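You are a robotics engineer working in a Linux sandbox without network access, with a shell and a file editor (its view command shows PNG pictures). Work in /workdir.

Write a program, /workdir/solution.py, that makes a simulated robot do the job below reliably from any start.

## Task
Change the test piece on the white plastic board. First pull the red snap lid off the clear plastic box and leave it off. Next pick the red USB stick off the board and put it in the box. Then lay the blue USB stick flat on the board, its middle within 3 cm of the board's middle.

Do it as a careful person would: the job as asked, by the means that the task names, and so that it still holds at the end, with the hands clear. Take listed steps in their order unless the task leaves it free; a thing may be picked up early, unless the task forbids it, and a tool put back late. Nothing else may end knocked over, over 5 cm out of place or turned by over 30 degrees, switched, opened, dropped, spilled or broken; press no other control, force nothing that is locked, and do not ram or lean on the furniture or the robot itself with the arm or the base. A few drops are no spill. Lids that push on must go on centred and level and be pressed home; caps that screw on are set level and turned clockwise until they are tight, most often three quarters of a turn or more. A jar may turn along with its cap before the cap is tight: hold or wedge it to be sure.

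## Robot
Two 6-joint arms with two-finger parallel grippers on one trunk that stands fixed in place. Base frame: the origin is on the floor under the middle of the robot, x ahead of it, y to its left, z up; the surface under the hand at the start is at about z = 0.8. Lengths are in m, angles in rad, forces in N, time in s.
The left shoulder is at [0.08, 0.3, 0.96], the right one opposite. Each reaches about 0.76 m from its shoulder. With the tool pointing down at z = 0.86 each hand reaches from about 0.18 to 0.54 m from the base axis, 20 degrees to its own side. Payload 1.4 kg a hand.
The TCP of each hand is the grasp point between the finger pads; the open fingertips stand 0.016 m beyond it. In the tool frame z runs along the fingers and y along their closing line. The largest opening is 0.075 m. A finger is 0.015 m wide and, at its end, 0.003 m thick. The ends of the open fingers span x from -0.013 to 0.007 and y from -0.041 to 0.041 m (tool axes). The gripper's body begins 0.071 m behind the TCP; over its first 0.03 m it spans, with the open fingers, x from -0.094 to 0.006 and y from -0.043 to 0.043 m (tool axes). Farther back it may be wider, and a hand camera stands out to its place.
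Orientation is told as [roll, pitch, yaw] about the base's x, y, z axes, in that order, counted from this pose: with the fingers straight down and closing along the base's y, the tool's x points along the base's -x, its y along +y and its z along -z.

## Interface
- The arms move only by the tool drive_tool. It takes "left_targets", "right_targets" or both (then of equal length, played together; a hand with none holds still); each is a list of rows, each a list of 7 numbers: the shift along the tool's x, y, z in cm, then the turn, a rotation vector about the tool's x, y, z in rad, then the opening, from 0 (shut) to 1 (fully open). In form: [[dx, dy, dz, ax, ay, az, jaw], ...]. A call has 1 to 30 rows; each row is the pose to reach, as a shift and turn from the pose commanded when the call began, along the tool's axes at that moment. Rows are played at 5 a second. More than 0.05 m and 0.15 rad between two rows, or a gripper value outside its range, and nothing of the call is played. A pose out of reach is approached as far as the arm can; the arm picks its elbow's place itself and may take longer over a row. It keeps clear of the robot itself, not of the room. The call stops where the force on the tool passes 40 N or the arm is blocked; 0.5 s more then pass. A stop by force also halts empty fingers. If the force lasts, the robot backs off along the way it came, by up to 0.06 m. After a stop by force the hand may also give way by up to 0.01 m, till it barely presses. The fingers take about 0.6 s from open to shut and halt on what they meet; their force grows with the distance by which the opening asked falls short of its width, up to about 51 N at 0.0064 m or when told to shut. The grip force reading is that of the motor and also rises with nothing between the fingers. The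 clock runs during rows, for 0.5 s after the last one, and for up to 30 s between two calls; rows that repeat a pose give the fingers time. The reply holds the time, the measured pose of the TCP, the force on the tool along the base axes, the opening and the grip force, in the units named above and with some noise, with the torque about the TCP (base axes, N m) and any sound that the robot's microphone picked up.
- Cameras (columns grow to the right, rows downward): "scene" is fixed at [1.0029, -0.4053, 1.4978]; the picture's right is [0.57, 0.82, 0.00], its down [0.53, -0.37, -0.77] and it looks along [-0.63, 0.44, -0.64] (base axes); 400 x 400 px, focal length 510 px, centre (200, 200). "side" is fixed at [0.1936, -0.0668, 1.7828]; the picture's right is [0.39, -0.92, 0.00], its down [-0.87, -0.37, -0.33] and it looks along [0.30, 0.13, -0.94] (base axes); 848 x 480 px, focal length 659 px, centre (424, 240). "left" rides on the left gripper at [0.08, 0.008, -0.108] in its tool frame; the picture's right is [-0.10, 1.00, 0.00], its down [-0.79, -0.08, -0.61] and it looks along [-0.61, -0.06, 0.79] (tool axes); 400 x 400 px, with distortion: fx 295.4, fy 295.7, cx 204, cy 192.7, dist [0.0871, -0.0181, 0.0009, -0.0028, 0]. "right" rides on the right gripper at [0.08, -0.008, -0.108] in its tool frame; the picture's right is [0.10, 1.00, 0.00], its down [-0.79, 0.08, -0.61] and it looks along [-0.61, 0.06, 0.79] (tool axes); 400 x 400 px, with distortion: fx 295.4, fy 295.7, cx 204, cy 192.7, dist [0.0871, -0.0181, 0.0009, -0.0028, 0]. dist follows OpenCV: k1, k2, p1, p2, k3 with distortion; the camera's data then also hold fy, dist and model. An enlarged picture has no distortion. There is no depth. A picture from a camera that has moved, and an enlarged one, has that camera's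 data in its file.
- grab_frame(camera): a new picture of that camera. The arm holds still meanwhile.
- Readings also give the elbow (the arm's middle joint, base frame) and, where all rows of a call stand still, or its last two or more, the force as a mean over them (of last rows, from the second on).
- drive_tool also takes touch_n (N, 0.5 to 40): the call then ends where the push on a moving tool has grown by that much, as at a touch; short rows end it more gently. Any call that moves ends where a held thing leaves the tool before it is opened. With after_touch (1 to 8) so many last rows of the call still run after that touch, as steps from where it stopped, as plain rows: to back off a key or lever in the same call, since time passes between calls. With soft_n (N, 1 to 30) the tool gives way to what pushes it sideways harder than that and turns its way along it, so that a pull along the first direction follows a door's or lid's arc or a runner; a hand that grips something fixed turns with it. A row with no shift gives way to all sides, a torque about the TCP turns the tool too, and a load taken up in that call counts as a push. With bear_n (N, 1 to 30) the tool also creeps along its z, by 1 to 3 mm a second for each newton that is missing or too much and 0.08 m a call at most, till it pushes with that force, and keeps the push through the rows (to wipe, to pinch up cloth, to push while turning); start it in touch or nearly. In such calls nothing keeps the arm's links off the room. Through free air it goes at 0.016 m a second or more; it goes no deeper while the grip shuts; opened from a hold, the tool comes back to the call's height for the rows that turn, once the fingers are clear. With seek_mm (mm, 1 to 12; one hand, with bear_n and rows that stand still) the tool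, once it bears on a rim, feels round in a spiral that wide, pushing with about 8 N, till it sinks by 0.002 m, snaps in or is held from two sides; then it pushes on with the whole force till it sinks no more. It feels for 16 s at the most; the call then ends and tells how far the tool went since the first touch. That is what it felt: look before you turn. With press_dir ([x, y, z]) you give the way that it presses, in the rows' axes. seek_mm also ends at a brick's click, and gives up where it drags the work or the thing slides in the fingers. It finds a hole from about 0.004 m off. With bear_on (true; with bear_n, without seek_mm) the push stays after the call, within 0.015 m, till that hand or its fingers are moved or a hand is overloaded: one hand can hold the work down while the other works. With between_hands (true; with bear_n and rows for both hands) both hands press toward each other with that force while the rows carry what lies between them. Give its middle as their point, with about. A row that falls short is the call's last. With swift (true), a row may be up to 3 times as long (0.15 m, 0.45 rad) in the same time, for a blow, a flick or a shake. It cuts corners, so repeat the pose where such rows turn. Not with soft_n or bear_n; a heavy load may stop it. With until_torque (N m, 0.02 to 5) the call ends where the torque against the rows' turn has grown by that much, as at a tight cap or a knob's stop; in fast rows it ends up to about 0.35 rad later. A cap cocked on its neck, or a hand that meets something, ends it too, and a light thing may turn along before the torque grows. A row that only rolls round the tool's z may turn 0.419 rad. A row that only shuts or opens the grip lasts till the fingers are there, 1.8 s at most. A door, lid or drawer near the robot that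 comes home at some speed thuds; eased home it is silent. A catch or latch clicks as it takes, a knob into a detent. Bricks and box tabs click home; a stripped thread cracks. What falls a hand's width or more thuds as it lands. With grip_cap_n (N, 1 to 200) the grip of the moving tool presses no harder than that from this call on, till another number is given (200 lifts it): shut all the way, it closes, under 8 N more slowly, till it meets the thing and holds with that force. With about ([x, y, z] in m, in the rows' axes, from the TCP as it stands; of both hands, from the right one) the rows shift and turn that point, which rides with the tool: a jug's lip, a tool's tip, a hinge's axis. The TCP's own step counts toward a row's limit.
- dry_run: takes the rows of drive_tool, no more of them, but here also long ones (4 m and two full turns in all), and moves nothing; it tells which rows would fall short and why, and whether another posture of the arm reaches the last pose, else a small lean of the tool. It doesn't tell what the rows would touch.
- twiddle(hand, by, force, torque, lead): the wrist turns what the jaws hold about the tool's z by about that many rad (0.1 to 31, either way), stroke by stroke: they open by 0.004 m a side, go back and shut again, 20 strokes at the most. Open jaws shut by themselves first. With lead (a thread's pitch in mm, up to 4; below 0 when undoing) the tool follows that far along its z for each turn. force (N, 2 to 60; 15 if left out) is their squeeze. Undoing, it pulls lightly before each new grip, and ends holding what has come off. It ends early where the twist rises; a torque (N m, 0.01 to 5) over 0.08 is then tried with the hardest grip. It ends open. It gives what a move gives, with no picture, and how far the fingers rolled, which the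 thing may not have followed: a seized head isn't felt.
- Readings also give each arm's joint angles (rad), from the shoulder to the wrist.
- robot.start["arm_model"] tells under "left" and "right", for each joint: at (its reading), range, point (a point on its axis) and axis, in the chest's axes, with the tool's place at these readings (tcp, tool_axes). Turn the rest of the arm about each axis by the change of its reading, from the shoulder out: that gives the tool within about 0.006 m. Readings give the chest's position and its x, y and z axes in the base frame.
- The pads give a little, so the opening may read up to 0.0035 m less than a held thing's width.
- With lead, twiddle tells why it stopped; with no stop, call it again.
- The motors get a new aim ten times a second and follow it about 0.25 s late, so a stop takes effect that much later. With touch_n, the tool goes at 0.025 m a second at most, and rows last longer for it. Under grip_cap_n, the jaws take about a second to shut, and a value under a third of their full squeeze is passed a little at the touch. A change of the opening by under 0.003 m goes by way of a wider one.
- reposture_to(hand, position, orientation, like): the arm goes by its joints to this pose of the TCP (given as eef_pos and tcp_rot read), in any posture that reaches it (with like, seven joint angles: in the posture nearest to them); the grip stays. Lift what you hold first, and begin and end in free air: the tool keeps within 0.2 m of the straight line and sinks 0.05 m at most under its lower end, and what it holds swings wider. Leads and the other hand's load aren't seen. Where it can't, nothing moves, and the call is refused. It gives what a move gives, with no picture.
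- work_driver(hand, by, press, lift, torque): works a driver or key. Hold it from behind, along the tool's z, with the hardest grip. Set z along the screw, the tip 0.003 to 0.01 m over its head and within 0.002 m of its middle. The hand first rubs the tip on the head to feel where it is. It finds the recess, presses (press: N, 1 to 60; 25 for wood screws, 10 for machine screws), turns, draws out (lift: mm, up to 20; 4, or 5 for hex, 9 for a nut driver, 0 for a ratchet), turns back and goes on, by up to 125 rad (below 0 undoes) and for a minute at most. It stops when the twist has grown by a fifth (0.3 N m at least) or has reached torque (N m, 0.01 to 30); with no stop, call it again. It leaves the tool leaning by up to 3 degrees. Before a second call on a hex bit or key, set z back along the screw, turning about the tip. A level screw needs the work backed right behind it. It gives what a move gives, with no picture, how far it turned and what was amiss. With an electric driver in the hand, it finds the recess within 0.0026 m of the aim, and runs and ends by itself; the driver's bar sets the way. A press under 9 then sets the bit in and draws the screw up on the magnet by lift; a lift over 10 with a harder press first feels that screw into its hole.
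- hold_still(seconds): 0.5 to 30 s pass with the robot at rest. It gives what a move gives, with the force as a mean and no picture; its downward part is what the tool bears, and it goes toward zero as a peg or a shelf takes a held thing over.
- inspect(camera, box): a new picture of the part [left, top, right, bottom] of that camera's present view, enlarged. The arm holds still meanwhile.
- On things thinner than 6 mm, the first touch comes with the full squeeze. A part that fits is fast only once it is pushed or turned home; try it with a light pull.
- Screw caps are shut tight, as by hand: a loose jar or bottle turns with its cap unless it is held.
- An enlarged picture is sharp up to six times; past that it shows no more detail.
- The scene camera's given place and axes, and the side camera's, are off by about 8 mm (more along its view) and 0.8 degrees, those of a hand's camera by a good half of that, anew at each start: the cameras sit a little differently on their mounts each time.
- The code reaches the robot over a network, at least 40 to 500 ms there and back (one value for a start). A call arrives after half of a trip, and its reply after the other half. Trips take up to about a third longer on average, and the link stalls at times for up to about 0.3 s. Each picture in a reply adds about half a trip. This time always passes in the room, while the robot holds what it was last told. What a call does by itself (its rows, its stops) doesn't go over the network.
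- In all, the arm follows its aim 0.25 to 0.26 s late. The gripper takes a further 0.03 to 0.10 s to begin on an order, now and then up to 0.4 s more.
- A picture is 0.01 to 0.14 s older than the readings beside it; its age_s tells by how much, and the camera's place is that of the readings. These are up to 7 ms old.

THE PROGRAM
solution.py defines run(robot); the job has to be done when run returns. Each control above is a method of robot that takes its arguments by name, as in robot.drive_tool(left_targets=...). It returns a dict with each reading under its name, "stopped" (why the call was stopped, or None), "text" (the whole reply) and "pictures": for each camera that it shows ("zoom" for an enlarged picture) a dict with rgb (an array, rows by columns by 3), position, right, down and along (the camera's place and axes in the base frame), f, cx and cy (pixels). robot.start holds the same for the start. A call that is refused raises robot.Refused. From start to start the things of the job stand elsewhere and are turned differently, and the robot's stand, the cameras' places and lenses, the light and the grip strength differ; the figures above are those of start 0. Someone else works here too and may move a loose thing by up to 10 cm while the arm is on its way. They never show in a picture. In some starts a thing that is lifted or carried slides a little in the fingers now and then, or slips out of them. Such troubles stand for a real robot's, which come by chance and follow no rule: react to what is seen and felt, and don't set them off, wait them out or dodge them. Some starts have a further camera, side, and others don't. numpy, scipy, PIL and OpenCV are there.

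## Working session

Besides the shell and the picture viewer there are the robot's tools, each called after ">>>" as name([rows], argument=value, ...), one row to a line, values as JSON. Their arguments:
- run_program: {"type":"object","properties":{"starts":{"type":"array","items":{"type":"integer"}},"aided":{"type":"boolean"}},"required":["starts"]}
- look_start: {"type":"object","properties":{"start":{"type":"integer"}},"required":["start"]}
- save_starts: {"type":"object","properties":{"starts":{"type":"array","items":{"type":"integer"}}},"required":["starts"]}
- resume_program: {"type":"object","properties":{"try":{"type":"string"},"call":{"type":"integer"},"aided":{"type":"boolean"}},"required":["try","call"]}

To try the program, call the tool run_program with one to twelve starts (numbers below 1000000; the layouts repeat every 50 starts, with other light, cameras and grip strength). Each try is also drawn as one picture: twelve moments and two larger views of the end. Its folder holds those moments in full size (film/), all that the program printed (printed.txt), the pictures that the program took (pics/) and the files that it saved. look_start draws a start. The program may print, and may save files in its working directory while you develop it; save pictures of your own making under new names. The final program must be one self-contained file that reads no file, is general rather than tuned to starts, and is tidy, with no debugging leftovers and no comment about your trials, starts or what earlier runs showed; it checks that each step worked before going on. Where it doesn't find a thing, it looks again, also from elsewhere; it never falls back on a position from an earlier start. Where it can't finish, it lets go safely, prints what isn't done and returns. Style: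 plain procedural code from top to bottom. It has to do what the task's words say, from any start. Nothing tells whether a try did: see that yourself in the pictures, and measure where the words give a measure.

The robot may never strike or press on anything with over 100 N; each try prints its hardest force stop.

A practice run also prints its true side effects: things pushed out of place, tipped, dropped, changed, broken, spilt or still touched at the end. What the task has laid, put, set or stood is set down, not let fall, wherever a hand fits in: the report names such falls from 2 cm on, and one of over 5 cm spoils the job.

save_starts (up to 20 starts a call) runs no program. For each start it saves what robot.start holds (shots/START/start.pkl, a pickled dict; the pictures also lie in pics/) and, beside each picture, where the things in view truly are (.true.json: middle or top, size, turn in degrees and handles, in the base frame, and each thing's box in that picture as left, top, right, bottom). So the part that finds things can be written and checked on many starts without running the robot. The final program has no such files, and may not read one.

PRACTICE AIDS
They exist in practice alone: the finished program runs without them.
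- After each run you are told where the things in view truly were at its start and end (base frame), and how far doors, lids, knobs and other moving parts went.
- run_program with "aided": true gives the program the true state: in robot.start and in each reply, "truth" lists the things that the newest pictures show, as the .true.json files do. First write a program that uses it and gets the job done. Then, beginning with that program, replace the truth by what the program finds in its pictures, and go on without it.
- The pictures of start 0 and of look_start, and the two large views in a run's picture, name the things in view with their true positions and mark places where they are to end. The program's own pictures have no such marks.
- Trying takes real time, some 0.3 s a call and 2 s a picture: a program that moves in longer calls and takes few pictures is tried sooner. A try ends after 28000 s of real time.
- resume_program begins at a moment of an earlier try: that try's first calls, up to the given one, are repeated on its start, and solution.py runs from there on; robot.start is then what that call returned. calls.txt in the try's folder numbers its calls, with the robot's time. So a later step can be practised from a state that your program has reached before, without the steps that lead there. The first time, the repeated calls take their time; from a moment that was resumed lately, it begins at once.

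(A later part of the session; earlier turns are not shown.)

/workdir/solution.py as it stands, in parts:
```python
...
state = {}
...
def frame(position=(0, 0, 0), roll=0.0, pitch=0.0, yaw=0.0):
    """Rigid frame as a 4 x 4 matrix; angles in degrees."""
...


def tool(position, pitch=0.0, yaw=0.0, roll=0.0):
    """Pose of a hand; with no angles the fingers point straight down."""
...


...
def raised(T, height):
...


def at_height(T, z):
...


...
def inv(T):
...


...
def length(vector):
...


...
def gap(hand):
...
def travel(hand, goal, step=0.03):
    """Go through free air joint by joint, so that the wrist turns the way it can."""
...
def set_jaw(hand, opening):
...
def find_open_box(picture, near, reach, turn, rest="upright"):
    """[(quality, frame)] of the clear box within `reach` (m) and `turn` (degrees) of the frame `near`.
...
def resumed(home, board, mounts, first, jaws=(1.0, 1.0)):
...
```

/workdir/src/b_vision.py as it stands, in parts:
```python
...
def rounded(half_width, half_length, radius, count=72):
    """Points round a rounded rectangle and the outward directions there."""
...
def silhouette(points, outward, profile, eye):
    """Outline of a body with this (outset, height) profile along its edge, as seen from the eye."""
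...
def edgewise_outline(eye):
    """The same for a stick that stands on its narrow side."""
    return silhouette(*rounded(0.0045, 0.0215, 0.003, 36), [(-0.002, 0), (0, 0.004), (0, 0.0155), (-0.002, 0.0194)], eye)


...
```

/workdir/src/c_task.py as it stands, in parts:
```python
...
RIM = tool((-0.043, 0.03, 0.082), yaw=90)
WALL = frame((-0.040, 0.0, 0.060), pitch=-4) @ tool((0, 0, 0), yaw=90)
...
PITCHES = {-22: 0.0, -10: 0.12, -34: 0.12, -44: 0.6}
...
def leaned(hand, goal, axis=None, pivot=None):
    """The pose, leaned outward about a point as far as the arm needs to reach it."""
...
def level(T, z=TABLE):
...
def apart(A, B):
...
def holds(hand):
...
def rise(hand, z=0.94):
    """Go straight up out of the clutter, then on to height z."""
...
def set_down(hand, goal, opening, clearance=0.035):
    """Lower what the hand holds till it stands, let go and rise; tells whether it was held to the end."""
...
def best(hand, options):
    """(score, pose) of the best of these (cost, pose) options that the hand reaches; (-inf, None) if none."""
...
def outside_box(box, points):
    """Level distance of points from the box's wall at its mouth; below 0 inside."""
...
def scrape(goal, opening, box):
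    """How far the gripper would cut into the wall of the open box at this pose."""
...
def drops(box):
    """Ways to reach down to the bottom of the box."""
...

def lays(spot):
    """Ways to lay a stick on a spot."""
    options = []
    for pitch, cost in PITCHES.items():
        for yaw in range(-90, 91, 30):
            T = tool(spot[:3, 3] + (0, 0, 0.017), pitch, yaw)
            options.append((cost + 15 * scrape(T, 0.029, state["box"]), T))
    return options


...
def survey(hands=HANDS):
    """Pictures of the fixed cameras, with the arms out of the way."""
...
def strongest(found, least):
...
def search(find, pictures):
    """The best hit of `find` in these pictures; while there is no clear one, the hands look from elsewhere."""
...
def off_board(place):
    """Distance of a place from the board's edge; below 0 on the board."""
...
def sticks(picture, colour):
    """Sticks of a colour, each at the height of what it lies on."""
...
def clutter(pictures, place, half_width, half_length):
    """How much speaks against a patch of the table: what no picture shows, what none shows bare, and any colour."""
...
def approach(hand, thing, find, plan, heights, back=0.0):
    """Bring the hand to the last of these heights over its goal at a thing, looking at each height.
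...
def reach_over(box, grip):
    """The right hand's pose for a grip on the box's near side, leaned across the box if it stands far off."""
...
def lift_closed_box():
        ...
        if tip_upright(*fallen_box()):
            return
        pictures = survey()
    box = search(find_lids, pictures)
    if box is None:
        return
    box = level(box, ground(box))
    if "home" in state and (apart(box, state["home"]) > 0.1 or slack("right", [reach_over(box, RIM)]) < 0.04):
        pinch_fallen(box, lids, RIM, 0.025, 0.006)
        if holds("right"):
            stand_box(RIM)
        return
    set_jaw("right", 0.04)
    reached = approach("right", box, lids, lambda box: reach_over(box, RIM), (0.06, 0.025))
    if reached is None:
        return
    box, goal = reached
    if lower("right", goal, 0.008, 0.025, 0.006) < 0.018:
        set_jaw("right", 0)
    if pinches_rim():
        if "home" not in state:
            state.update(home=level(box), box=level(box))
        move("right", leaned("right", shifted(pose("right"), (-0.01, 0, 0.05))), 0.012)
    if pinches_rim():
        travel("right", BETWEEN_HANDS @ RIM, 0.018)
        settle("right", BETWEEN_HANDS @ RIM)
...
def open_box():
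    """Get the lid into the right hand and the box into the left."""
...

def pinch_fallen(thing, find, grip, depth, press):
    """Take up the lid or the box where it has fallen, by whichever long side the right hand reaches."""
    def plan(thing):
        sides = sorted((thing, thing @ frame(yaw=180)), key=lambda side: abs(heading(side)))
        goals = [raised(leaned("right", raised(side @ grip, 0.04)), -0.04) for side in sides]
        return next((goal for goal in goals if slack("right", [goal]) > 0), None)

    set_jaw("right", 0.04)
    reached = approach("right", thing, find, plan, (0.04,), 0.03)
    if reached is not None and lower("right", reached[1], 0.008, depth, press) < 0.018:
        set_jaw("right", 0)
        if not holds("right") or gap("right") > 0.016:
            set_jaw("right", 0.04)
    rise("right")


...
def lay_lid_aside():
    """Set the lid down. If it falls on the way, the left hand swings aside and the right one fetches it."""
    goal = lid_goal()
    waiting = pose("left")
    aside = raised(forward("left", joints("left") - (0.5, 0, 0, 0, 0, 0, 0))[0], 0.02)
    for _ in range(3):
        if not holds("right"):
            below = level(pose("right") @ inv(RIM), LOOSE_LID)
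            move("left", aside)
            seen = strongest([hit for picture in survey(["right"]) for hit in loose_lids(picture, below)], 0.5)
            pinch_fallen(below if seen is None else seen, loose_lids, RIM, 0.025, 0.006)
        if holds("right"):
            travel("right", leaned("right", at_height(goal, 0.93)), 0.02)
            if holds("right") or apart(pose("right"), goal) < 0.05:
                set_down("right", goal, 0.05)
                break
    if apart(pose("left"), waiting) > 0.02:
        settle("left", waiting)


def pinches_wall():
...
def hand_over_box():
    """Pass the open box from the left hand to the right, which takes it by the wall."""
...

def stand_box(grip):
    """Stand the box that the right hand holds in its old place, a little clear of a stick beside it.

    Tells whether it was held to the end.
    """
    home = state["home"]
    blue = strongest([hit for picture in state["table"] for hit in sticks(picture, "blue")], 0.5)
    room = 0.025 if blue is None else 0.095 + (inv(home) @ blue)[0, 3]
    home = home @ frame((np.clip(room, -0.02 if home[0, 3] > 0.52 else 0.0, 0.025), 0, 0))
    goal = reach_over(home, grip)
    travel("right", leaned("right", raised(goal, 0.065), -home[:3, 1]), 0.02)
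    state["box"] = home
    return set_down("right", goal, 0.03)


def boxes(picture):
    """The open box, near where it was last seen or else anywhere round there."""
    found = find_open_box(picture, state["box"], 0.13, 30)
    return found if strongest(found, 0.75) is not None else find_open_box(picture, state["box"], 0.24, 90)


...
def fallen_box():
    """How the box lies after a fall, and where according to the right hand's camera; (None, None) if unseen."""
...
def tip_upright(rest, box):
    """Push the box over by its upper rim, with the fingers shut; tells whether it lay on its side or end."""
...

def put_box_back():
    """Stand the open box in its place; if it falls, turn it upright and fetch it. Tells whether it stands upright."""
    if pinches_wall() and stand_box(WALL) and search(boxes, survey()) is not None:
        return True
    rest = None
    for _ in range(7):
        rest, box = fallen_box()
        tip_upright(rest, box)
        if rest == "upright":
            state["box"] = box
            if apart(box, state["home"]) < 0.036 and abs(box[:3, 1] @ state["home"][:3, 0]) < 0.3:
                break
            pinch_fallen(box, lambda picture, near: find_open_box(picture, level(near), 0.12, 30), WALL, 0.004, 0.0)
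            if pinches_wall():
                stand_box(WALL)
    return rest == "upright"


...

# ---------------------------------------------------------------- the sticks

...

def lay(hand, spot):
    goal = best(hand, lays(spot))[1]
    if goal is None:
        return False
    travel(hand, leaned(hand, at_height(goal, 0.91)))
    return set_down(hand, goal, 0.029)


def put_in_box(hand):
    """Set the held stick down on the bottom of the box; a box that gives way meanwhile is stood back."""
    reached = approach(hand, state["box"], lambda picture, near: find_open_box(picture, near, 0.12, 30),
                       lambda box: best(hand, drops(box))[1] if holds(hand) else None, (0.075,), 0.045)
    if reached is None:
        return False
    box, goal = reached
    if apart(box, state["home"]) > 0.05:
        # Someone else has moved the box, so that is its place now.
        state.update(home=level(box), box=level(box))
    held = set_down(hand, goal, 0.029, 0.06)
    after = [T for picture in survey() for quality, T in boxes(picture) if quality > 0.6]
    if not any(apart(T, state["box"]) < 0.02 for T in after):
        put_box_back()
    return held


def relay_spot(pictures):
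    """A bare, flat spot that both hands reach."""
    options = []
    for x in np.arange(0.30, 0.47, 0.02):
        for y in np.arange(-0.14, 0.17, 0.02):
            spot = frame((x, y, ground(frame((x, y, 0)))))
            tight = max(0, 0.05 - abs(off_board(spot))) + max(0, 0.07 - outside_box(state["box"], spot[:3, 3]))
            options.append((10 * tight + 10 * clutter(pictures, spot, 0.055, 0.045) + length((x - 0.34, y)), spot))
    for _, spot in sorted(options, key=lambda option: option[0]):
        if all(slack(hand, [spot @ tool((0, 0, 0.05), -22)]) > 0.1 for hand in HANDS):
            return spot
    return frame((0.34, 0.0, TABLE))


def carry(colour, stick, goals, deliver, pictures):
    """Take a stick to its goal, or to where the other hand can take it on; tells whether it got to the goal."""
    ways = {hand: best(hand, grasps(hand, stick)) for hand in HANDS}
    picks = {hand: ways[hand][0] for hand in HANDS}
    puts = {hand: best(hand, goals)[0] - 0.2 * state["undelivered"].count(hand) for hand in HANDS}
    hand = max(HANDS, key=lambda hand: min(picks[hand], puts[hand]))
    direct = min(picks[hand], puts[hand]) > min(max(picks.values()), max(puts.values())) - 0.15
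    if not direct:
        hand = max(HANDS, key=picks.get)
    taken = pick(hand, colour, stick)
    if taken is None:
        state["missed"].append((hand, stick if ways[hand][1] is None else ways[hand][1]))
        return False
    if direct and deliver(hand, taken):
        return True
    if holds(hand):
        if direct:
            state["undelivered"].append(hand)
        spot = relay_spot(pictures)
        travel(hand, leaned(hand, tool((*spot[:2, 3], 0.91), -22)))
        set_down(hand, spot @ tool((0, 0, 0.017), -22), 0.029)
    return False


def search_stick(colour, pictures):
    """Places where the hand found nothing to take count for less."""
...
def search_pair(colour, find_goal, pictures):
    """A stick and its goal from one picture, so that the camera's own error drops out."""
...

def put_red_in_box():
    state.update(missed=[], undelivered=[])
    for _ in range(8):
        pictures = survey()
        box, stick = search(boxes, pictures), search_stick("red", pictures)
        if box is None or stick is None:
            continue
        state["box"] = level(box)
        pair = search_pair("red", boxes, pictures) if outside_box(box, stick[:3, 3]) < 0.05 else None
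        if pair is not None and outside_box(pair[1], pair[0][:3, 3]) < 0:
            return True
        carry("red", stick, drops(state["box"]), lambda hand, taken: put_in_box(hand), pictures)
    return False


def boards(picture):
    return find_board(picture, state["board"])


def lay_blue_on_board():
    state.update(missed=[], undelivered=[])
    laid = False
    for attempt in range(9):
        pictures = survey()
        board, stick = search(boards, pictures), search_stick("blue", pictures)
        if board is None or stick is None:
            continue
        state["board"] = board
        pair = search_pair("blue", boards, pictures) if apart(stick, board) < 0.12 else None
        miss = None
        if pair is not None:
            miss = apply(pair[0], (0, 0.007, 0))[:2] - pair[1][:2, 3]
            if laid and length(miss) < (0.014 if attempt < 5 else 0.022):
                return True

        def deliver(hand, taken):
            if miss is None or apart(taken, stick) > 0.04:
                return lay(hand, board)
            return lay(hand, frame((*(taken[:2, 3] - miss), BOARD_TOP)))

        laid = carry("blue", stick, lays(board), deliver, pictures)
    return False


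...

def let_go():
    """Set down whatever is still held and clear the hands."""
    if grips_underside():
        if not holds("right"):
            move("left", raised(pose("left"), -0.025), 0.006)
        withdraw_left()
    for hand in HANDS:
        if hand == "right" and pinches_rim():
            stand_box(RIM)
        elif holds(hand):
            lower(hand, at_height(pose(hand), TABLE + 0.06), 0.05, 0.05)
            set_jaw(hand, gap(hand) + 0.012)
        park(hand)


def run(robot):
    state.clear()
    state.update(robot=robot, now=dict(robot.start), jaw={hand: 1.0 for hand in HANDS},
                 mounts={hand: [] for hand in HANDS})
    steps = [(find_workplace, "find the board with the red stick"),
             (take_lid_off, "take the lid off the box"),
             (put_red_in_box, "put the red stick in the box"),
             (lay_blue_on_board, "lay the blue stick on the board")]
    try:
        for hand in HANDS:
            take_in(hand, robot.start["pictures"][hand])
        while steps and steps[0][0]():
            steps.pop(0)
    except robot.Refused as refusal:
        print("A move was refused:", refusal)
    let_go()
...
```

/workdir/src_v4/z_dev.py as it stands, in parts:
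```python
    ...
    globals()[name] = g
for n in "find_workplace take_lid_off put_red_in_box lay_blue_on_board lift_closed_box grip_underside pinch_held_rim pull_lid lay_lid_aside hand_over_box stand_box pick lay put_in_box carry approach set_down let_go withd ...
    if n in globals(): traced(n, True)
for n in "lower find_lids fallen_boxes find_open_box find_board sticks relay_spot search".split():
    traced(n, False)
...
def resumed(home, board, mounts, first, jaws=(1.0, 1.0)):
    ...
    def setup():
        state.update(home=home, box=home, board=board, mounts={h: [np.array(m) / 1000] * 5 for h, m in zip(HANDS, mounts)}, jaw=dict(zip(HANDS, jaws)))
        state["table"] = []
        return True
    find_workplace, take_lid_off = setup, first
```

```bash
cd /workdir && python - <<'E'
p='src/c_task.py'; s=open(p).read()
def rep(a,b,n=1):
    global s
    assert s.count(a)==n,(a,s.count(a)); s=s.replace(a,b)

rep('''def lays(spot):
    """Ways to lay a stick on a spot."""
    options = []
    for pitch, cost in PITCHES.items():
        for yaw in range(-90, 91, 30):
            T = tool(spot[:3, 3] + (0, 0, 0.017), pitch, yaw)
            options.append((cost + 15 * scrape(T, 0.029, state["box"]), T))
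    return options
''','''def lays(spot, rolls=(0,)):
    """Ways to lay a stick on a spot, rolled about its length by one of these angles."""
    options = []
    for pitch, yaw, roll in product(PITCHES, range(-90, 91, 30), rolls):
        T = frame(spot[:3, 3], roll, yaw=yaw) @ tool((0, 0, 0.017), pitch)
        options.append((PITCHES[pitch] + 15 * scrape(T, 0.029, state["box"]), T))
    return options
''')
rep('''def lay(hand, spot):
    goal = best(hand, lays(spot))[1]
    if goal is None:
        return False
    travel(hand, leaned(hand, at_height(goal, 0.91)))
    return set_down(hand, goal, 0.029)
''','''def lay(hand, spot):
    """Lay the held stick flat on a spot. One that was taken up edgewise is only tipped over there."""
    flat = gap(hand) > 0.013
    goal = best(hand, lays(spot) if flat else lays(spot, (45, -45)))[1]
    if goal is None:
        return False
    travel(hand, leaned(hand, at_height(goal, 0.91)))
    return set_down(hand, goal, 0.029 if flat else 0.04) and flat
''')
a=s.index('def put_in_box(hand):'); b=s.index('def relay_spot(')
s=s[:a]+'''def put_in_box(hand):
    reached = approach(hand, state["box"], open_boxes, lambda box: best(hand, drops(box))[1] if holds(hand) else None,
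                       (0.075,), 0.045)
    return reached is not None and set_down(hand, reached[1], 0.029, 0.06)


'''+s[b:]

# the box
rep('''        pinch_fallen(box, lids, RIM, 0.025, 0.006)
        if holds("right"):
            stand_box(RIM)
''','''        pinch(box, lids, RIM, 0.025, 0.006)
        if holds("right"):
            stand_box(RIM, box_place())
''')
rep('''def pinch_fallen(thing, find, grip, depth, press):
    """Take up the lid or the box where it has fallen, by whichever long side the right hand reaches."""''','''def pinch(thing, find, grip, depth, press):
    """Take up the lid or the box by whichever long side the right hand reaches; returns where it stood, or None."""''')
rep('''            set_jaw("right", 0.04)
    rise("right")


def lid_goal''','''            set_jaw("right", 0.04)
    rise("right")
    return reached[0] if holds("right") else None


def lid_goal''')
rep("pinch_fallen(below if seen","pinch(below if seen")
a=s.index('def stand_box(grip):'); b=s.index('def boxes(picture):')
s=s[:a]+'''def box_place():
    """The box's old place, shifted a little to clear the blue stick or to come within easier reach."""
    home = state["home"]
    blue = strongest([hit for picture in state["table"] for hit in sticks(picture, "blue")], 0.5)
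    room = 0.025 if blue is None else 0.095 + (inv(home) @ blue)[0, 3]
    return home @ frame((np.clip(room, -0.02 if home[0, 3] > 0.52 else 0.0, 0.025), 0, 0))


def stand_box(grip, place):
    """Stand the box that the right hand holds at a place; tells whether it was held to the end."""
    goal = reach_over(place, grip)
    travel("right", leaned("right", raised(goal, 0.065), -place[:3, 1]), 0.02)
    state["box"] = place
    return set_down("right", goal, 0.03)


def open_boxes(picture, near):
    return find_open_box(picture, level(near), 0.12, 30)


'''+s[b:]
a=s.index('def put_box_back():'); b=s.index('# ---------------------------------------------------------------- the sticks')
s=s[:a]+'''def turn_box_upright():
    """Look how the open box lies and tip it back onto its foot; tells whether it stands upright."""
    for _ in range(5):
        rest, box = fallen_box()
        if rest == "upright":
            state["box"] = box
            return True
        tip_upright(rest, box)
    return False


def put_box_at(place):
    """Bring the open box to a place from wherever it has got to; tells whether it stands upright."""
    for _ in range(4):
        if not turn_box_upright():
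            return False
        if apart(state["box"], place) < 0.02 and abs(state["box"][:3, 1] @ place[:3, 0]) < 0.3:
            break
        if pinch(state["box"], open_boxes, WALL, 0.004, 0.0) is not None:
            stand_box(WALL, place)
    return True


def box_views(pictures):
    return [[(quality, T) for quality, T in boxes(picture) if quality > 0.6] for picture in pictures]


def box_as_stood(pictures):
    """Whether the fixed cameras show the box as they did just after it was stood in its place."""
    return not any(state["stood"]) or any(
        apart(A, B) < 0.02 and later > earlier - 0.12
        for before, after in zip(state["stood"], box_views(pictures)) for earlier, A in before for later, B in after)


def survey_box():
    """Survey the table; a box that may have been tipped since is first looked after."""
    pictures = survey()
    if box_as_stood(pictures):
        return pictures
    turn_box_upright()
    return survey()


def take_lid_off():
    if not open_box():
        return False
    lay_lid_aside()
    hand_over_box()
    if holds("left"):
        return False
    place = box_place()
    if not (pinches_wall() and stand_box(WALL, place) and search(boxes, survey()) is not None or put_box_at(place)):
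        return False
    state["stood"] = box_views(survey())
    return True


'''+s[b:]
rep('''def carry(colour, stick, goals, deliver, pictures):
    """Take a stick to its goal, or to where the other hand can take it on; tells whether it got to the goal."""
''','''def room_beside(colour, stick, pictures):
    """How far a stick lies from the box's wall, below 0 inside; a close one is measured within one picture."""
    room = outside_box(state["box"], stick[:3, 3])
    pair = search_pair(colour, boxes, pictures) if room < 0.055 else None
    return abs(room) if pair is None else outside_box(pair[1], pair[0][:3, 3])


def make_room(stick, pictures):
    """Stand the box a little way off from a stick that lies too close to it for the fingers."""
    options = []
    for x, y in product(np.arange(-0.08, 0.081, 0.02), repeat=2):
        place = state["box"] @ frame((x, y, 0))
        tight = max(0, 0.06 - outside_box(place, stick[:3, 3])) + max(0, place[0, 3] - 0.58) / 3
        options.append((length((x, y)) + 6 * tight + 5 * clutter(pictures, place, 0.07, 0.09)
                        + 2 * max(0, 0.085 - off_board(place)), (x, y, 0)))
    box = pinch(state["box"], open_boxes, WALL, 0.004, 0.0)
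    if box is not None:
        stand_box(WALL, level(box) @ frame(min(options)[1]))


def carry(colour, stick, goals, deliver, pictures):
    """Take a stick to its goal, or to where the other hand can take it on; tells whether it got to the goal."""
''')
a=s.index('def put_red_in_box():'); b=s.index('def boards(picture):')
s=s[:a]+'''def put_red_in_box():
    state.update(missed=[], undelivered=[])
    for _ in range(9):
        pictures = survey_box()
        box, stick = search(boxes, pictures), search_stick("red", pictures)
        if box is None or stick is None:
            continue
        state["box"] = level(box)
        room = room_beside("red", stick, pictures)
        if room < 0:
            return True
        if room < 0.03:
            make_room(stick, pictures)
        else:
            carry("red", stick, drops(state["box"]), lambda hand, taken: put_in_box(hand), pictures)
    return False


'''+s[b:]
rep('''    for attempt in range(9):
        pictures = survey()
        board, stick''','''    for attempt in range(9):
        pictures = survey_box()
        board, stick''')
rep('''        state["board"] = board
''','''        state["board"] = board
        if 0 < room_beside("blue", stick, pictures) < 0.03:
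            make_room(stick, pictures)
            continue
''')
rep('''def let_go():''','''def leave_box_in_place():
    """A box that had to make room, or gave way, goes back to its place, with the red stick still in it."""
    return box_as_stood(survey()) or put_box_at(state["home"]) and put_red_in_box()


def let_go():''')
rep("            stand_box(RIM)\n",'            stand_box(RIM, box_place())\n')
rep('''             (lay_blue_on_board, "lay the blue stick on the board")]''','''             (lay_blue_on_board, "lay the blue stick on the board"),
             (leave_box_in_place, "leave the box in its place")]''')
open(p,'w').write(s)
p='src/z_dev.py'; s=open(p).read()
rep("pinch_fallen fallen_box tip_upright put_box_back","pinch fallen_box tip_upright put_box_at turn_box_upright make_room leave_box_in_place")
rep("relay_spot search","relay_spot search room_beside box_as_stood")
rep('        state["table"] = []\n','        state["table"] = []; state["stood"] = []\n')
open(p,'w').write(s)
E
./mk.sh final; awk 'length > 120 {print FILENAME": "FNR": "length}' solution.py; grep -n "pinch_fallen\|put_box_back" solution.py; cat /tmp/bash_jobs.1000/9dd2a6c1a426/stdout
```

```text
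solution.py: 457: 121
```

```bash
cd /workdir && python - <<'E'
p='src/c_task.py'; s=open(p).read()
def rep(a,b,n=1):
    global s
    assert s.count(a)==n,(a,s.count(a)); s=s.replace(a,b)
rep('''    """Survey the table; a box that may have been tipped since is first looked after."""
    pictures = survey()
    if box_as_stood(pictures):
        return pictures
    turn_box_upright()
    return survey()
''','''    """Survey the table; a box that may have been tipped is first set upright. None if that fails."""
    pictures = survey()
    if box_as_stood(pictures):
        return pictures
    return survey() if turn_box_upright() else None
''')
rep('''        pictures = survey_box()
''','''        pictures = survey_box()
        if pictures is None:
            break
''',2)
rep('''    if not (pinches_wall() and stand_box(WALL, place) and search(boxes, survey()) is not None or put_box_at(place)):
        return False
''','''    stands = pinches_wall() and stand_box(WALL, place) and search(boxes, survey()) is not None
    if not stands and not put_box_at(place):
        return False
''')
rep('put_box_at(state["home"]) and','put_box_at(box_place()) and')
open(p,'w').write(s)
p='src/b_vision.py'; s=open(p).read()
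rep('''    return silhouette(*rounded(0.0045, 0.0215, 0.003, 36), [(-0.002, 0), (0, 0.004), (0, 0.0155), (-0.002, 0.0194)], eye)
''','''    profile = [(-0.002, 0), (0, 0.004), (0, 0.0155), (-0.002, 0.0194)]
    return silhouette(*rounded(0.0045, 0.0215, 0.003, 36), profile, eye)
''')
open(p,'w').write(s)
E
grep -n " 67[0-9]\.\| 68[0-9]\.\| 77[0-9]\." runs/036_start200/calls.txt; cat /tmp/bash_jobs.1000/9dd2a6c1a426/stdout; nproc
./mk.sh && cat >> solution.py <<'E'
def first():
    state["box"] = frame((0.549, -0.158, 0.8))
    state["table"] = survey()
    state["stood"] = box_views(state["table"])
    return True
resumed(frame((0.55, -0.152, 0.8)), frame((0.561, 0.212, 0.813)), [(6, -2, -9), (-2, 3, 6)], first, (0.4, 1.0))
E
```

```text
350:350 670.3 s drive_tool
351:351 675.2 s drive_tool
352:352 675.5 s grab_frame
353:353 686.0 s drive_tool
354:354 686.3 s grab_frame
355:355 686.9 s grab_frame
394:394 772.7 s drive_tool
395:395 772.9 s grab_frame
396:396 773.4 s grab_frame
2
```

```bash
cat /tmp/bash_jobs.1000/9dd2a6c1a426/stdout
```

```text
1702 old>=.4 11 new>=.4 21
027_start146 20_pick/approach left red [ 0.    0.    0.    0.87  0.47 -0.32]
028_start156 4_lift_closed_box/approach right red [0.59 0.41 0.16 0.82 0.41 0.16]
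027_start139 18_pick/approach left blue [ 0.    0.    0.    0.79  0.46 -0.18]
026_start126 21_pick/approach left blue [ 0.    0.    0.    0.74  0.44 -0.33]
026_start128 23_pick/approach left red [ 0.6   0.43 -0.26  0.6   0.43 -0.26]
027_start146 20_pick/approach left blue [ 0.6   0.53 -0.16  0.6   0.53 -0.16]
026_start135 0_find_workplace left red [ 0.    0.    0.    0.59  0.54 -0.2 ]
027_start149 22_pick/approach left red [ 0.    0.    0.    0.57  0.43 -0.33]
028_start162 29_pick/approach left blue [ 0.54  0.79 -0.27  0.54  0.79 -0.27]
027_start138 40_pick/approach left red [ 0.52  0.42 -0.14  0.52  0.42 -0.14]
027_start141 38_pick/approach left blue [ 0.52  0.78 -0.59  0.52  0.78 -0.59]
026_start130 34_pick/approach left red [ 0.    0.    0.    0.51  0.51 -0.48]
026_start137 28_pick/approach right red [0.49 0.71 0.06 0.49 0.71 0.06]
027_start146 22_pick/approach left red [0.48 0.76 0.22 0.48 0.76 0.22]
026_start131 37_pick/approach left red [ 0.48  0.49 -0.42  0.48  0.49 -0.42]
026_start131 39_pick/approach left red [ 0.    0.    0.    0.48  0.53 -0.44]
028_start153 3_lift_closed_box/approach right red [0.   0.76 0.22 0.44 0.77 0.21]
027_start144 21_pick/approach left red [0.   0.   0.   0.43 0.74 0.12]
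027_start140 43_pick/approach left red [ 0.    0.    0.    0.43  0.38 -0.42]
027_start144 37_pick/approach left red [0.   0.   0.   0.42 0.78 0.42]
027_start139 37_pick/approach left red [0.4  0.72 0.2  0.4  0.72 0.2 ]
028_start158 5_lift_closed_box/approach right red [0.4  0.76 0.18 0.4  0.76 0.18]
027_start139 21_put_red_in_box/survey scene blue [0.39 0.35 0.11 0.39 0.35 0.11]
026_start131 25_pick/approach left red [0.37 0.72 0.21 0.37 0.72 0.21]
027_start148 3_lift_closed_box/survey scene blue [0.35 0.29 0.12 0.35 0.29 0.12]
```

>>> resume_program(try="036_start200", call=353, aided=true)

```text
start 200: the program ran to its end; ended at 1246 s after 180 calls; force stops 0; side effects: none; picture: runs/037_start200/film.png
truly, at the start (base frame, m): sample box middle [0.55, -0.152, 0.83], turned -90.0 degrees; usb stick middle [0.494, 0.176, 0.817], turned -175.0 degrees; usb stick middle [0.443, -0.061, 0.804], turned -90.0 degrees; white plastic board middle [0.561, 0.212, 0.806], turned -175.0 degrees; camera target plate middle [0.414, 0.337, 0.813], turned -176.0 degrees; lid middle [0.55, -0.152, 0.859], turned -90.0 degrees; usb stick middle [0.74, -0.332, 0.804], turned -94.0 degrees; dowel pin middle [0.764, -0.261, 0.829], turned -90.0 degrees; usb stick middle [0.745, -0.437, 0.804], turned -87.0 degrees; dowel pin middle [0.764, -0.209, 0.829], turned -90.0 degrees; pin stand middle [0.79, -0.235, 0.809], turned -90.0 degrees; usb stick middle [0.795, -0.337, 0.804], turned -85.0 degrees; red test lead middle [0.795, 0.194, 0.803]; dowel pin middle [0.816, -0.261, 0.829], turned -90.0 degrees; usb stick middle [0.8, -0.432, 0.804], turned -96.0 degrees; dowel pin middle [0.816, -0.209, 0.829], turned -90.0 degrees
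truly, at the end (base frame, m): sample box middle [0.622, -0.144, 0.83], turned -89.0 degrees; usb stick middle [0.359, -0.002, 0.804], turned -178.0 degrees; usb stick middle [0.443, -0.061, 0.804], turned -90.0 degrees; white plastic board middle [0.561, 0.212, 0.806], turned -175.0 degrees; lid middle [0.431, -0.472, 0.813], turned -107.0 degrees; camera target plate middle [0.414, 0.337, 0.813], turned -176.0 degrees
Not done: put the red stick in the box; lay the blue stick on the board; leave the box in its place
time 1246.3 calls 176 pics 40 {'left': array([ 6., -2., -9.]), 'right': array([-2.,  3.,  6.])}
```

```bash
cd /workdir && ls && wc -l src/*.py && cat mk.sh tr.sh && ls runs | tail -8
```

```text
disp.py
dl.py
dv.py
e.py
final_v4.py
kin.py
lay.py
lib.py
m2.py
mk.sh
ml.py
mont.py
o1.txt
o2.txt
pics
reach.py
runs
shots
show.py
solution.py
src
src_v1
src_v2
src_v3
src_v4
start0
stats.py
t.py
t2.py
t_200.py
t_box.py
t_box2.py
t_cov.py
t_drop.py
t_edge.py
t_el.py
t_fp.py
t_gen.py
t_gen2.py
t_gen3.py
t_jump.py
t_r2.py
t_r3.py
t_reach.py
t_reach2.py
t_rest.py
t_us.py
tr.sh
v
  249 src/a_motion.py
  392 src/b_vision.py
  824 src/c_task.py
  202 src/x_aided.py
   95 src/z_dev.py
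 1762 total
#!/bin/bash
# mk.sh [final|noside]
cd /workdir/src
cat a_motion.py b_vision.py c_task.py > ../solution.py
[ "$1" != final ] && cat z_dev.py >> ../solution.py
[ "$1" = noside ] && echo "NO_SIDE = True" >> ../solution.py
cd /tmp && python -c "import ast;ast.parse(open('/workdir/solution.py').read())"
#!/bin/bash
# tr.sh rundir from to [grep -v pattern]
awk -v a=${2:-0} -v b=${3:-99999} '$1>=a && $1<=b' runs/$1/trace.txt | grep -v "^ *[0-9.]* *search" | sed 's/  */ /g; s/ sam\[.*//' | grep -vE "${4:-XXXX}" | cut -c1-170
032_start211
032_start212
033_start200
033_start211
034_start200
035_start200
036_start200
037_start200
```

```bash
cd /workdir && cat src/c_task.py | sed -n 1,420p
```

```text
# ---------------------------------------------------------------- poses

# Grips, in the frame of the box. RIM pinches the lid's raised rim and WALL the open box's wall,
# both with the right hand; UNDERSIDE takes the narrow foot of the box with the left.
RIM = tool((-0.043, 0.03, 0.082), yaw=90)
WALL = frame((-0.040, 0.0, 0.060), pitch=-4) @ tool((0, 0, 0), yaw=90)
UNDERSIDE = tool((0, 0.030, 0.005), -125, -90) @ frame((0.007, 0, -0.016))
# Where the box is held, tilted, while the lid is pulled off.
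BETWEEN_HANDS = frame((0.38, -0.05, 1.005), roll=50) @ frame(-RIM[:3, 3])
# Slants of a hand at a stick, and what they cost: the flatter it lies, the less its camera sees.
PITCHES = {-22: 0.0, -10: 0.12, -34: 0.12, -44: 0.6}
# Height of the box's frame for a lid that lies on the table.
LOOSE_LID = TABLE - 0.043
# From here the right hand's camera sees the part of the table where the lid is to go.
OVER_FREE_TABLE = tool((0.27, -0.40, 1.04), -10)
PARK = {hand: tool((0.27, 0.55 * SIDE[hand], 0.99), -5) for hand in HANDS}
LOOKOUTS = [(hand, tool((x, y * SIDE[hand], 1.03), pitch, yaw * SIDE[hand]))
            for x, y, pitch, yaw in ((0.30, 0.18, 0, -10), (0.40, 0.36, 10, -80),
                                     (0.36, 0.38, 0, 10), (0.42, 0.14, -15, -20))
            for hand in HANDS]


def leaned(hand, goal, axis=None, pivot=None):
    """The pose, leaned outward about a point as far as the arm needs to reach it."""
    pivot = goal[:3, 3] if pivot is None else pivot
    if axis is None:
        out = pivot[:2] - (0.06, 0.3 * SIDE[hand])
        axis = np.array([out[1], -out[0], 0]) / length(out)
    for angle in np.radians(np.arange(0, 46, 3)):
        lean = np.eye(4)
        lean[:3, :3] = turn_matrix(angle * axis)
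        T = frame(pivot) @ lean @ frame(-pivot) @ goal
        if solve(hand, T)[1] > 0.04:
            return T
    return goal


def level(T, z=TABLE):
    return frame((*T[:2, 3], z), yaw=heading(T))


def apart(A, B):
    return length(A[:2, 3] - B[:2, 3])


def turn_between(A, B):
    return length(turn_vector(A[:3, :3].T @ B[:3, :3]))


def holds(hand):
    return state["jaw"][hand] == 0 and gap(hand) > 0.0012


def rise(hand, z=0.94):
    """Go straight up out of the clutter, then on to height z."""
    if pose(hand)[2, 3] < 0.885:
        move(hand, leaned(hand, at_height(pose(hand), 0.895)), 0.012)
    if pose(hand)[2, 3] < z - 0.01:
        move(hand, leaned(hand, at_height(pose(hand), z)))


def park(hand):
    if length(pose(hand)[:3, 3] - PARK[hand][:3, 3]) > 0.04:
        rise(hand)
        travel(hand, PARK[hand])


def set_down(hand, goal, opening, clearance=0.035):
    """Lower what the hand holds till it stands, let go and rise; tells whether it was held to the end."""
    if holds(hand):
        creep(hand, raised(goal, 0.03))
    if holds(hand):
        settle(hand, raised(goal, 0.03), 0.004)
        lower(hand, goal, 0.008, 0.03)
    held = holds(hand)
    set_jaw(hand, opening)
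    creep(hand, raised(pose(hand), clearance))
    rise(hand)
    return held


def best(hand, options):
    """(score, pose) of the best of these (cost, pose) options that the hand reaches; (-inf, None) if none."""
    top = (-np.inf, None)
    for cost, T in sorted(options, key=lambda option: option[0]):
        if 0.3 - cost <= top[0]:
            break
        spare = min(0.3, slack(hand, [T, raised(T, 0.06)]))
        if spare > 0.015 and spare - cost > top[0]:
            top = (spare - cost, T)
    return top


def outside_box(box, points):
    """Level distance of points from the box's wall at its mouth; below 0 inside."""
    beyond = np.abs(apply(inv(box), points)[..., :2]) - (0.019, 0.055)
    return np.linalg.norm(np.maximum(beyond, 0), axis=-1) + np.minimum(beyond.max(-1), 0) - 0.022


def scrape(goal, opening, box):
    """How far the gripper would cut into the wall of the open box at this pose."""
    points = [(x, side * (opening / 2 + 0.003 + 0.28 * back), 0.016 - back)
              for back in np.arange(0, 0.1, 0.0125) for x in (0.006, -0.007 - back) for side in (-1, 1)]
    points = apply(goal, points + [(x, y, -0.09) for x in (0.04, 0.07, 0.1) for y in (-0.025, 0.025)])
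    points = points[points[:, 2] < box[2, 3] + 0.063]
    distance = outside_box(box, points)
    if outside_box(box, goal[:3, 3]) > 0:
        return max(0.0, 0.008 - distance.min())
    return max(0.0, distance[distance < 0.03].max() + 0.002)


def grasps(hand, stick):
    """Ways to take a stick by the sides of its body; those like one that has just missed cost more."""
    missed = [goal for by, goal in state["missed"] if by == hand and apart(goal, stick) < 0.04]
    options = []
    for pitch, cost in PITCHES.items():
        for twist in (0, 15, -15, 28, -28):
            for end in (1, -1):
                T = stick @ tool((0, 0, 0.017), pitch, end * 90 + twist)
                again = sum(0.25 if turn_between(T, goal) < 0.15 else 0.08 for goal in missed)
                options.append((cost + (twist / 42) ** 2 + again + 15 * scrape(T, 0.04, state["box"]), T))
    return options


def drops(box):
    """Ways to reach down to the bottom of the box."""
    options = []
    for pitch, yaw, end, back, lean in product((-22, -34), (0, 12, -12, 25, -25, 45, -45, 70, -70, 90),
                                               (1, -1), (0, 0.02), (0, 6, 12)):
        T = box @ frame((0.0005 * lean, -end * back, 0.02), pitch=-lean) @ tool((0, 0, 0), pitch, end * 90 + yaw)
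        options.append((PITCHES[pitch] + abs(yaw) / 200 + back + lean / 120 + 15 * scrape(T, 0.029, box), T))
    return options


def lays(spot, rolls=(0,)):
    """Ways to lay a stick on a spot, rolled about its length by one of these angles."""
    options = []
    for pitch, yaw, roll in product(PITCHES, range(-90, 91, 30), rolls):
        T = frame(spot[:3, 3], roll, yaw=yaw) @ tool((0, 0, 0.017), pitch)
        options.append((PITCHES[pitch] + 15 * scrape(T, 0.029, state["box"]), T))
    return options


# ---------------------------------------------------------------- looking

def take_in(camera, picture):
    """Prepare a picture. Where a hand's camera really sits is learnt from how it sees the empty fingers."""
    if camera not in HANDS:
        return prepare(picture)
    mounts = state["mounts"][camera]
    if len(mounts) < 5 and not holds(camera):
        plain = prepare(picture)
        T, quality = fit(plain, -plain["light"], lambda eye: finger_outline(gap(camera)), pose(camera),
                         [0.004] * 3 + [0] * 3, 0.4)
        if quality > 0.9:
            mounts.append(-(inv(pose(camera)) @ T)[:3, 3])
    return prepare(picture, pose(camera), gap(camera), np.median(mounts, 0) if mounts else np.zeros(3))


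def look(camera):
    return take_in(camera, call("grab_frame", camera=camera)["pictures"][camera])


def survey(hands=HANDS):
    """Pictures of the fixed cameras, with the arms out of the way."""
    for hand in hands:
        park(hand)
    return [look(camera) for camera in ("side", "scene") if camera in state["robot"].start["pictures"]]


def strongest(found, least):
    quality, thing = max(found, key=lambda hit: hit[0], default=(0.0, None))
    return thing if quality >= least else None


def search(find, pictures):
    """The best hit of `find` in these pictures; while there is no clear one, the hands look from elsewhere."""
    found = [hit for picture in pictures for hit in find(picture)]
    for hand, lookout in LOOKOUTS:
        if strongest(found, 0.7) is not None:
            break
        travel(hand, leaned(hand, lookout))
        found += find(look(hand))
        park(hand)
    return strongest(found, 0.4)


def off_board(place):
    """Distance of a place from the board's edge; below 0 on the board."""
    return np.abs((inv(state["board"]) @ place)[:2, 3]).max() - 0.165


def ground(place):
    return BOARD_TOP if off_board(place) < 0 else TABLE


def sticks(picture, colour):
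    """Sticks of a colour, each at the height of what it lies on."""
    found = []
    for base in (TABLE, BOARD_TOP):
        found += [(quality, T) for quality, T in find_sticks(picture, colour, base)
                  if ground(T) == base or abs(off_board(T)) < 0.02]
    return found


def clutter(pictures, place, half_width, half_length):
    """How much speaks against a patch of the table: what no picture shows, what none shows bare, and any colour."""
    x, y = np.meshgrid(np.arange(-half_width, half_width, 0.004), np.arange(-half_length, half_length, 0.004))
    seen, bare, colour = False, False, 0.0
    for picture in pictures:
        pixels = project(picture, apply(place, np.dstack([x, y, 0 * x])))
        light, red, blue, clear = (sample(picture[channel], pixels) for channel in ("light", "red", "blue", "clear"))
        coloured = (clear > 0.99) & (light > -2.0) & (np.maximum(red, blue) > 0.22)
        seen = seen | (clear > 0.99)
        bare = bare | (clear > 0.99) & (light > -0.55) & ~coloured
        colour = max(colour, coloured.mean())
    return np.mean(np.where(bare, 0, np.where(seen, 1, 0.1))) + 3 * colour


def correction(thing, seen):
    """The shift and turn from where a thing was expected to where it is seen; its two ends count as alike."""
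    return min((T @ inv(thing) for T in (seen, seen @ frame(yaw=180))), key=lambda T: abs(heading(T)))


def approach(hand, thing, find, plan, heights, back=0.0):
    """Bring the hand to the last of these heights over its goal at a thing, looking at each height.

    plan(thing) gives the goal; the looks are taken from `back` behind it. Where the thing is no
    longer in its place, the hand backs off and looks anew. Returns the thing and the goal, or None.
    """
    for attempt in range(4):
        aim = plan(thing)
        if aim is None:
            break
        vantage = shifted(aim, thing[:3, 3] - apply(aim, (-0.025, 0, 0.19)))
        travel(hand, leaned(hand, vantage, pivot=thing[:3, 3]))
        expected = thing
        thing = strongest([(quality - apart(T, expected), T) for quality, T in find(look(hand), expected)], 0.45)
        goal = None if thing is None else plan(thing)
        if goal is None:
            break
        if attempt and turn_between(goal, aim) > 0.6 and apart(thing, expected) < 0.03:
            goal = correction(expected, thing) @ aim
        if turn_between(goal, aim) > 0.6 or apart(thing, expected) > 0.07:
            continue
        for height in heights:
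            settle(hand, leaned(hand, shifted(goal, (*back * goal[:2, 0], height))))
            seen = strongest([hit for hit in find(look(hand), thing) if apart(hit[1], thing) < 0.03], 0.5)
            if seen is None or abs(heading(correction(thing, seen))) > 20:
                break
            thing, goal = seen, correction(thing, seen) @ goal
        else:
            settle(hand, leaned(hand, raised(goal, heights[-1])))
            return thing, goal
        rise(hand)
    return None


# ---------------------------------------------------------------- the lid

def reach_over(box, grip):
    """The right hand's pose for a grip on the box's near side, leaned across the box if it stands far off."""
    return raised(leaned("right", raised(box @ grip, 0.025), -box[:3, 1]), -0.025)


def pinches_rim():
    return holds("right") and 0.006 < gap("right") < 0.016


def grips_underside():
    return holds("left") and gap("left") > 0.066


def lids(picture, near):
    return find_lids(picture, ground(near))


def lift_closed_box():
    """Pinch the lid's rim and hold the box up, tilted, in front of the left hand.

    A box that has fallen over or far from its place is only turned upright or stood back.
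    """
    pictures = survey()
    if "home" in state and strongest([hit for picture in pictures for hit in find_lids(picture)], 0.7) is None:
        if tip_upright(*fallen_box()):
            return
        pictures = survey()
    box = search(find_lids, pictures)
    if box is None:
        return
    box = level(box, ground(box))
    if "home" in state and (apart(box, state["home"]) > 0.1 or slack("right", [reach_over(box, RIM)]) < 0.04):
        pinch(box, lids, RIM, 0.025, 0.006)
        if holds("right"):
            stand_box(RIM, box_place())
        return
    set_jaw("right", 0.04)
    reached = approach("right", box, lids, lambda box: reach_over(box, RIM), (0.06, 0.025))
    if reached is None:
        return
    box, goal = reached
    if lower("right", goal, 0.008, 0.025, 0.006) < 0.018:
        set_jaw("right", 0)
    if pinches_rim():
        if "home" not in state:
            state.update(home=level(box), box=level(box))
        move("right", leaned("right", shifted(pose("right"), (-0.01, 0, 0.05))), 0.012)
    if pinches_rim():
        travel("right", BETWEEN_HANDS @ RIM, 0.018)
        settle("right", BETWEEN_HANDS @ RIM)
    else:
        set_jaw("right", 0.04)


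def see_underside(box, shift, turn):
    """Where the held box is according to the left hand's camera; None if it doesn't show."""
    picture = look("left")

    def near(guess, shift, turn):
        return fit(picture, picture["red"], underside_outline, guess, [shift] * 3 + [turn] * 3, 0.12)[::-1]

    found = [near(box, shift, turn)]
    if strongest(found, 0.8) is None:
        found += [near(box @ frame((x, y, 0)), 0.012, 0.07) for x in (0, -0.025, 0.025) for y in (-0.025, -0.05, 0.025)]
    return strongest(found, 0.7)


def grip_underside():
    """Slide the left hand's open fingers along both sides of the box's foot, which they barely span, and shut."""
    box = pose("right") @ inv(RIM)
    set_jaw("left", OPENING)
    travel("left", box @ frame((0, 0.115, -0.02)) @ UNDERSIDE)
    for step, away in enumerate((0.075, 0.042, 0.042, 0.042, 0.042, 0.042)):
        box = see_underside(box, *((0.012, 0.07) if step == 0 else (0.007, 0.05) if step == 1 else (0.005, 0.04)))
        if box is None or not pinches_rim():
            return
        goal = box @ frame((0, away, 0)) @ UNDERSIDE
        miss = inv(goal) @ pose("left")
        if abs(miss[1, 3]) < 0.001 and length(miss[:3, 3]) < 0.0025 and length(turn_vector(miss[:3, :3])) < 0.03:
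            break
        move("left", goal, 0.012)
    for _ in range(3):
        move("left", box @ UNDERSIDE, 0.006)
        seen = see_underside(box, 0.004, 0.04)
        box = box if seen is None else seen
        if length((inv(box @ UNDERSIDE) @ pose("left"))[:3, 3]) < 0.004:
            break
    set_jaw("left", 0)


def withdraw_left():
    """Open the left hand and draw it out from under the box."""
    box = pose("left") @ inv(UNDERSIDE)
    set_jaw("left", OPENING)
    if apart(box, BETWEEN_HANDS) < 0.1:
        move("left", box @ frame((0, 0.03, -0.012)) @ UNDERSIDE, 0.008)
        move("left", box @ frame((0, 0.12, -0.015)) @ UNDERSIDE)


def pinch_held_rim():
    """Take the lid's rim anew while the left hand holds the box."""
    box = pose("left") @ state["in left"]
    set_jaw("right", 0.04)
    for height in (0.05, 0.025, 0.0):
        settle("right", box @ frame((0, 0, height)) @ RIM)
        picture = look("right")
        T, quality = fit(picture, picture["red"], lid_outline, box, [0.006] * 3 + [0.05] * 3, 0.25)
        box = T if quality > 0.7 else box
    move("right", box @ frame((0, 0, -0.004)) @ RIM, 0.006)
    set_jaw("right", 0)


def pull_lid():
    """Draw the hands apart; tells whether the lid came off."""
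    up = (pose("right") @ inv(RIM))[:3, 2]
    begin = pose("right")[:3, 3] - pose("left")[:3, 3]
    for _ in range(9):
        reply = call("drive_tool", right_targets=rows("right", [shifted(pose("right"), 0.006 * up)]),
                     left_targets=rows("left", [shifted(pose("left"), -0.006 * up)]))
        both = pinches_rim() and grips_underside()
        if "pop" in reply["text"] or both and (pose("right")[:3, 3] - pose("left")[:3, 3] - begin) @ up > 0.045:
            move("right", shifted(pose("right"), 0.03 * up))
            return True
        if reply["stopped"] or not both:
            break
    return False


def open_box():
    """Get the lid into the right hand and the box into the left."""
    for _ in range(8):
        if not holds("right"):
            if grips_underside():
                pinch_held_rim()
            else:
                lift_closed_box()
        if pinches_rim() and not grips_underside():
            grip_underside()
            state["in left"] = inv(pose("left")) @ pose("right") @ inv(RIM)
        if pinches_rim() and grips_underside() and pull_lid():
            return True
        if not grips_underside():
            withdraw_left()
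        elif not pinches_rim():
            set_jaw("right", 0.04)
    return False


def pinch(thing, find, grip, depth, press):
    """Take up the lid or the box by whichever long side the right hand reaches; returns where it stood, or None."""
    def plan(thing):
        sides = sorted((thing, thing @ frame(yaw=180)), key=lambda side: abs(heading(side)))
        goals = [raised(leaned("right", raised(side @ grip, 0.04)), -0.04) for side in sides]
        return next((goal for goal in goals if slack("right", [goal]) > 0), None)

    set_jaw("right", 0.04)
    reached = approach("right", thing, find, plan, (0.04,), 0.03)
    if reached is not None and lower("right", reached[1], 0.008, depth, press) < 0.018:
```

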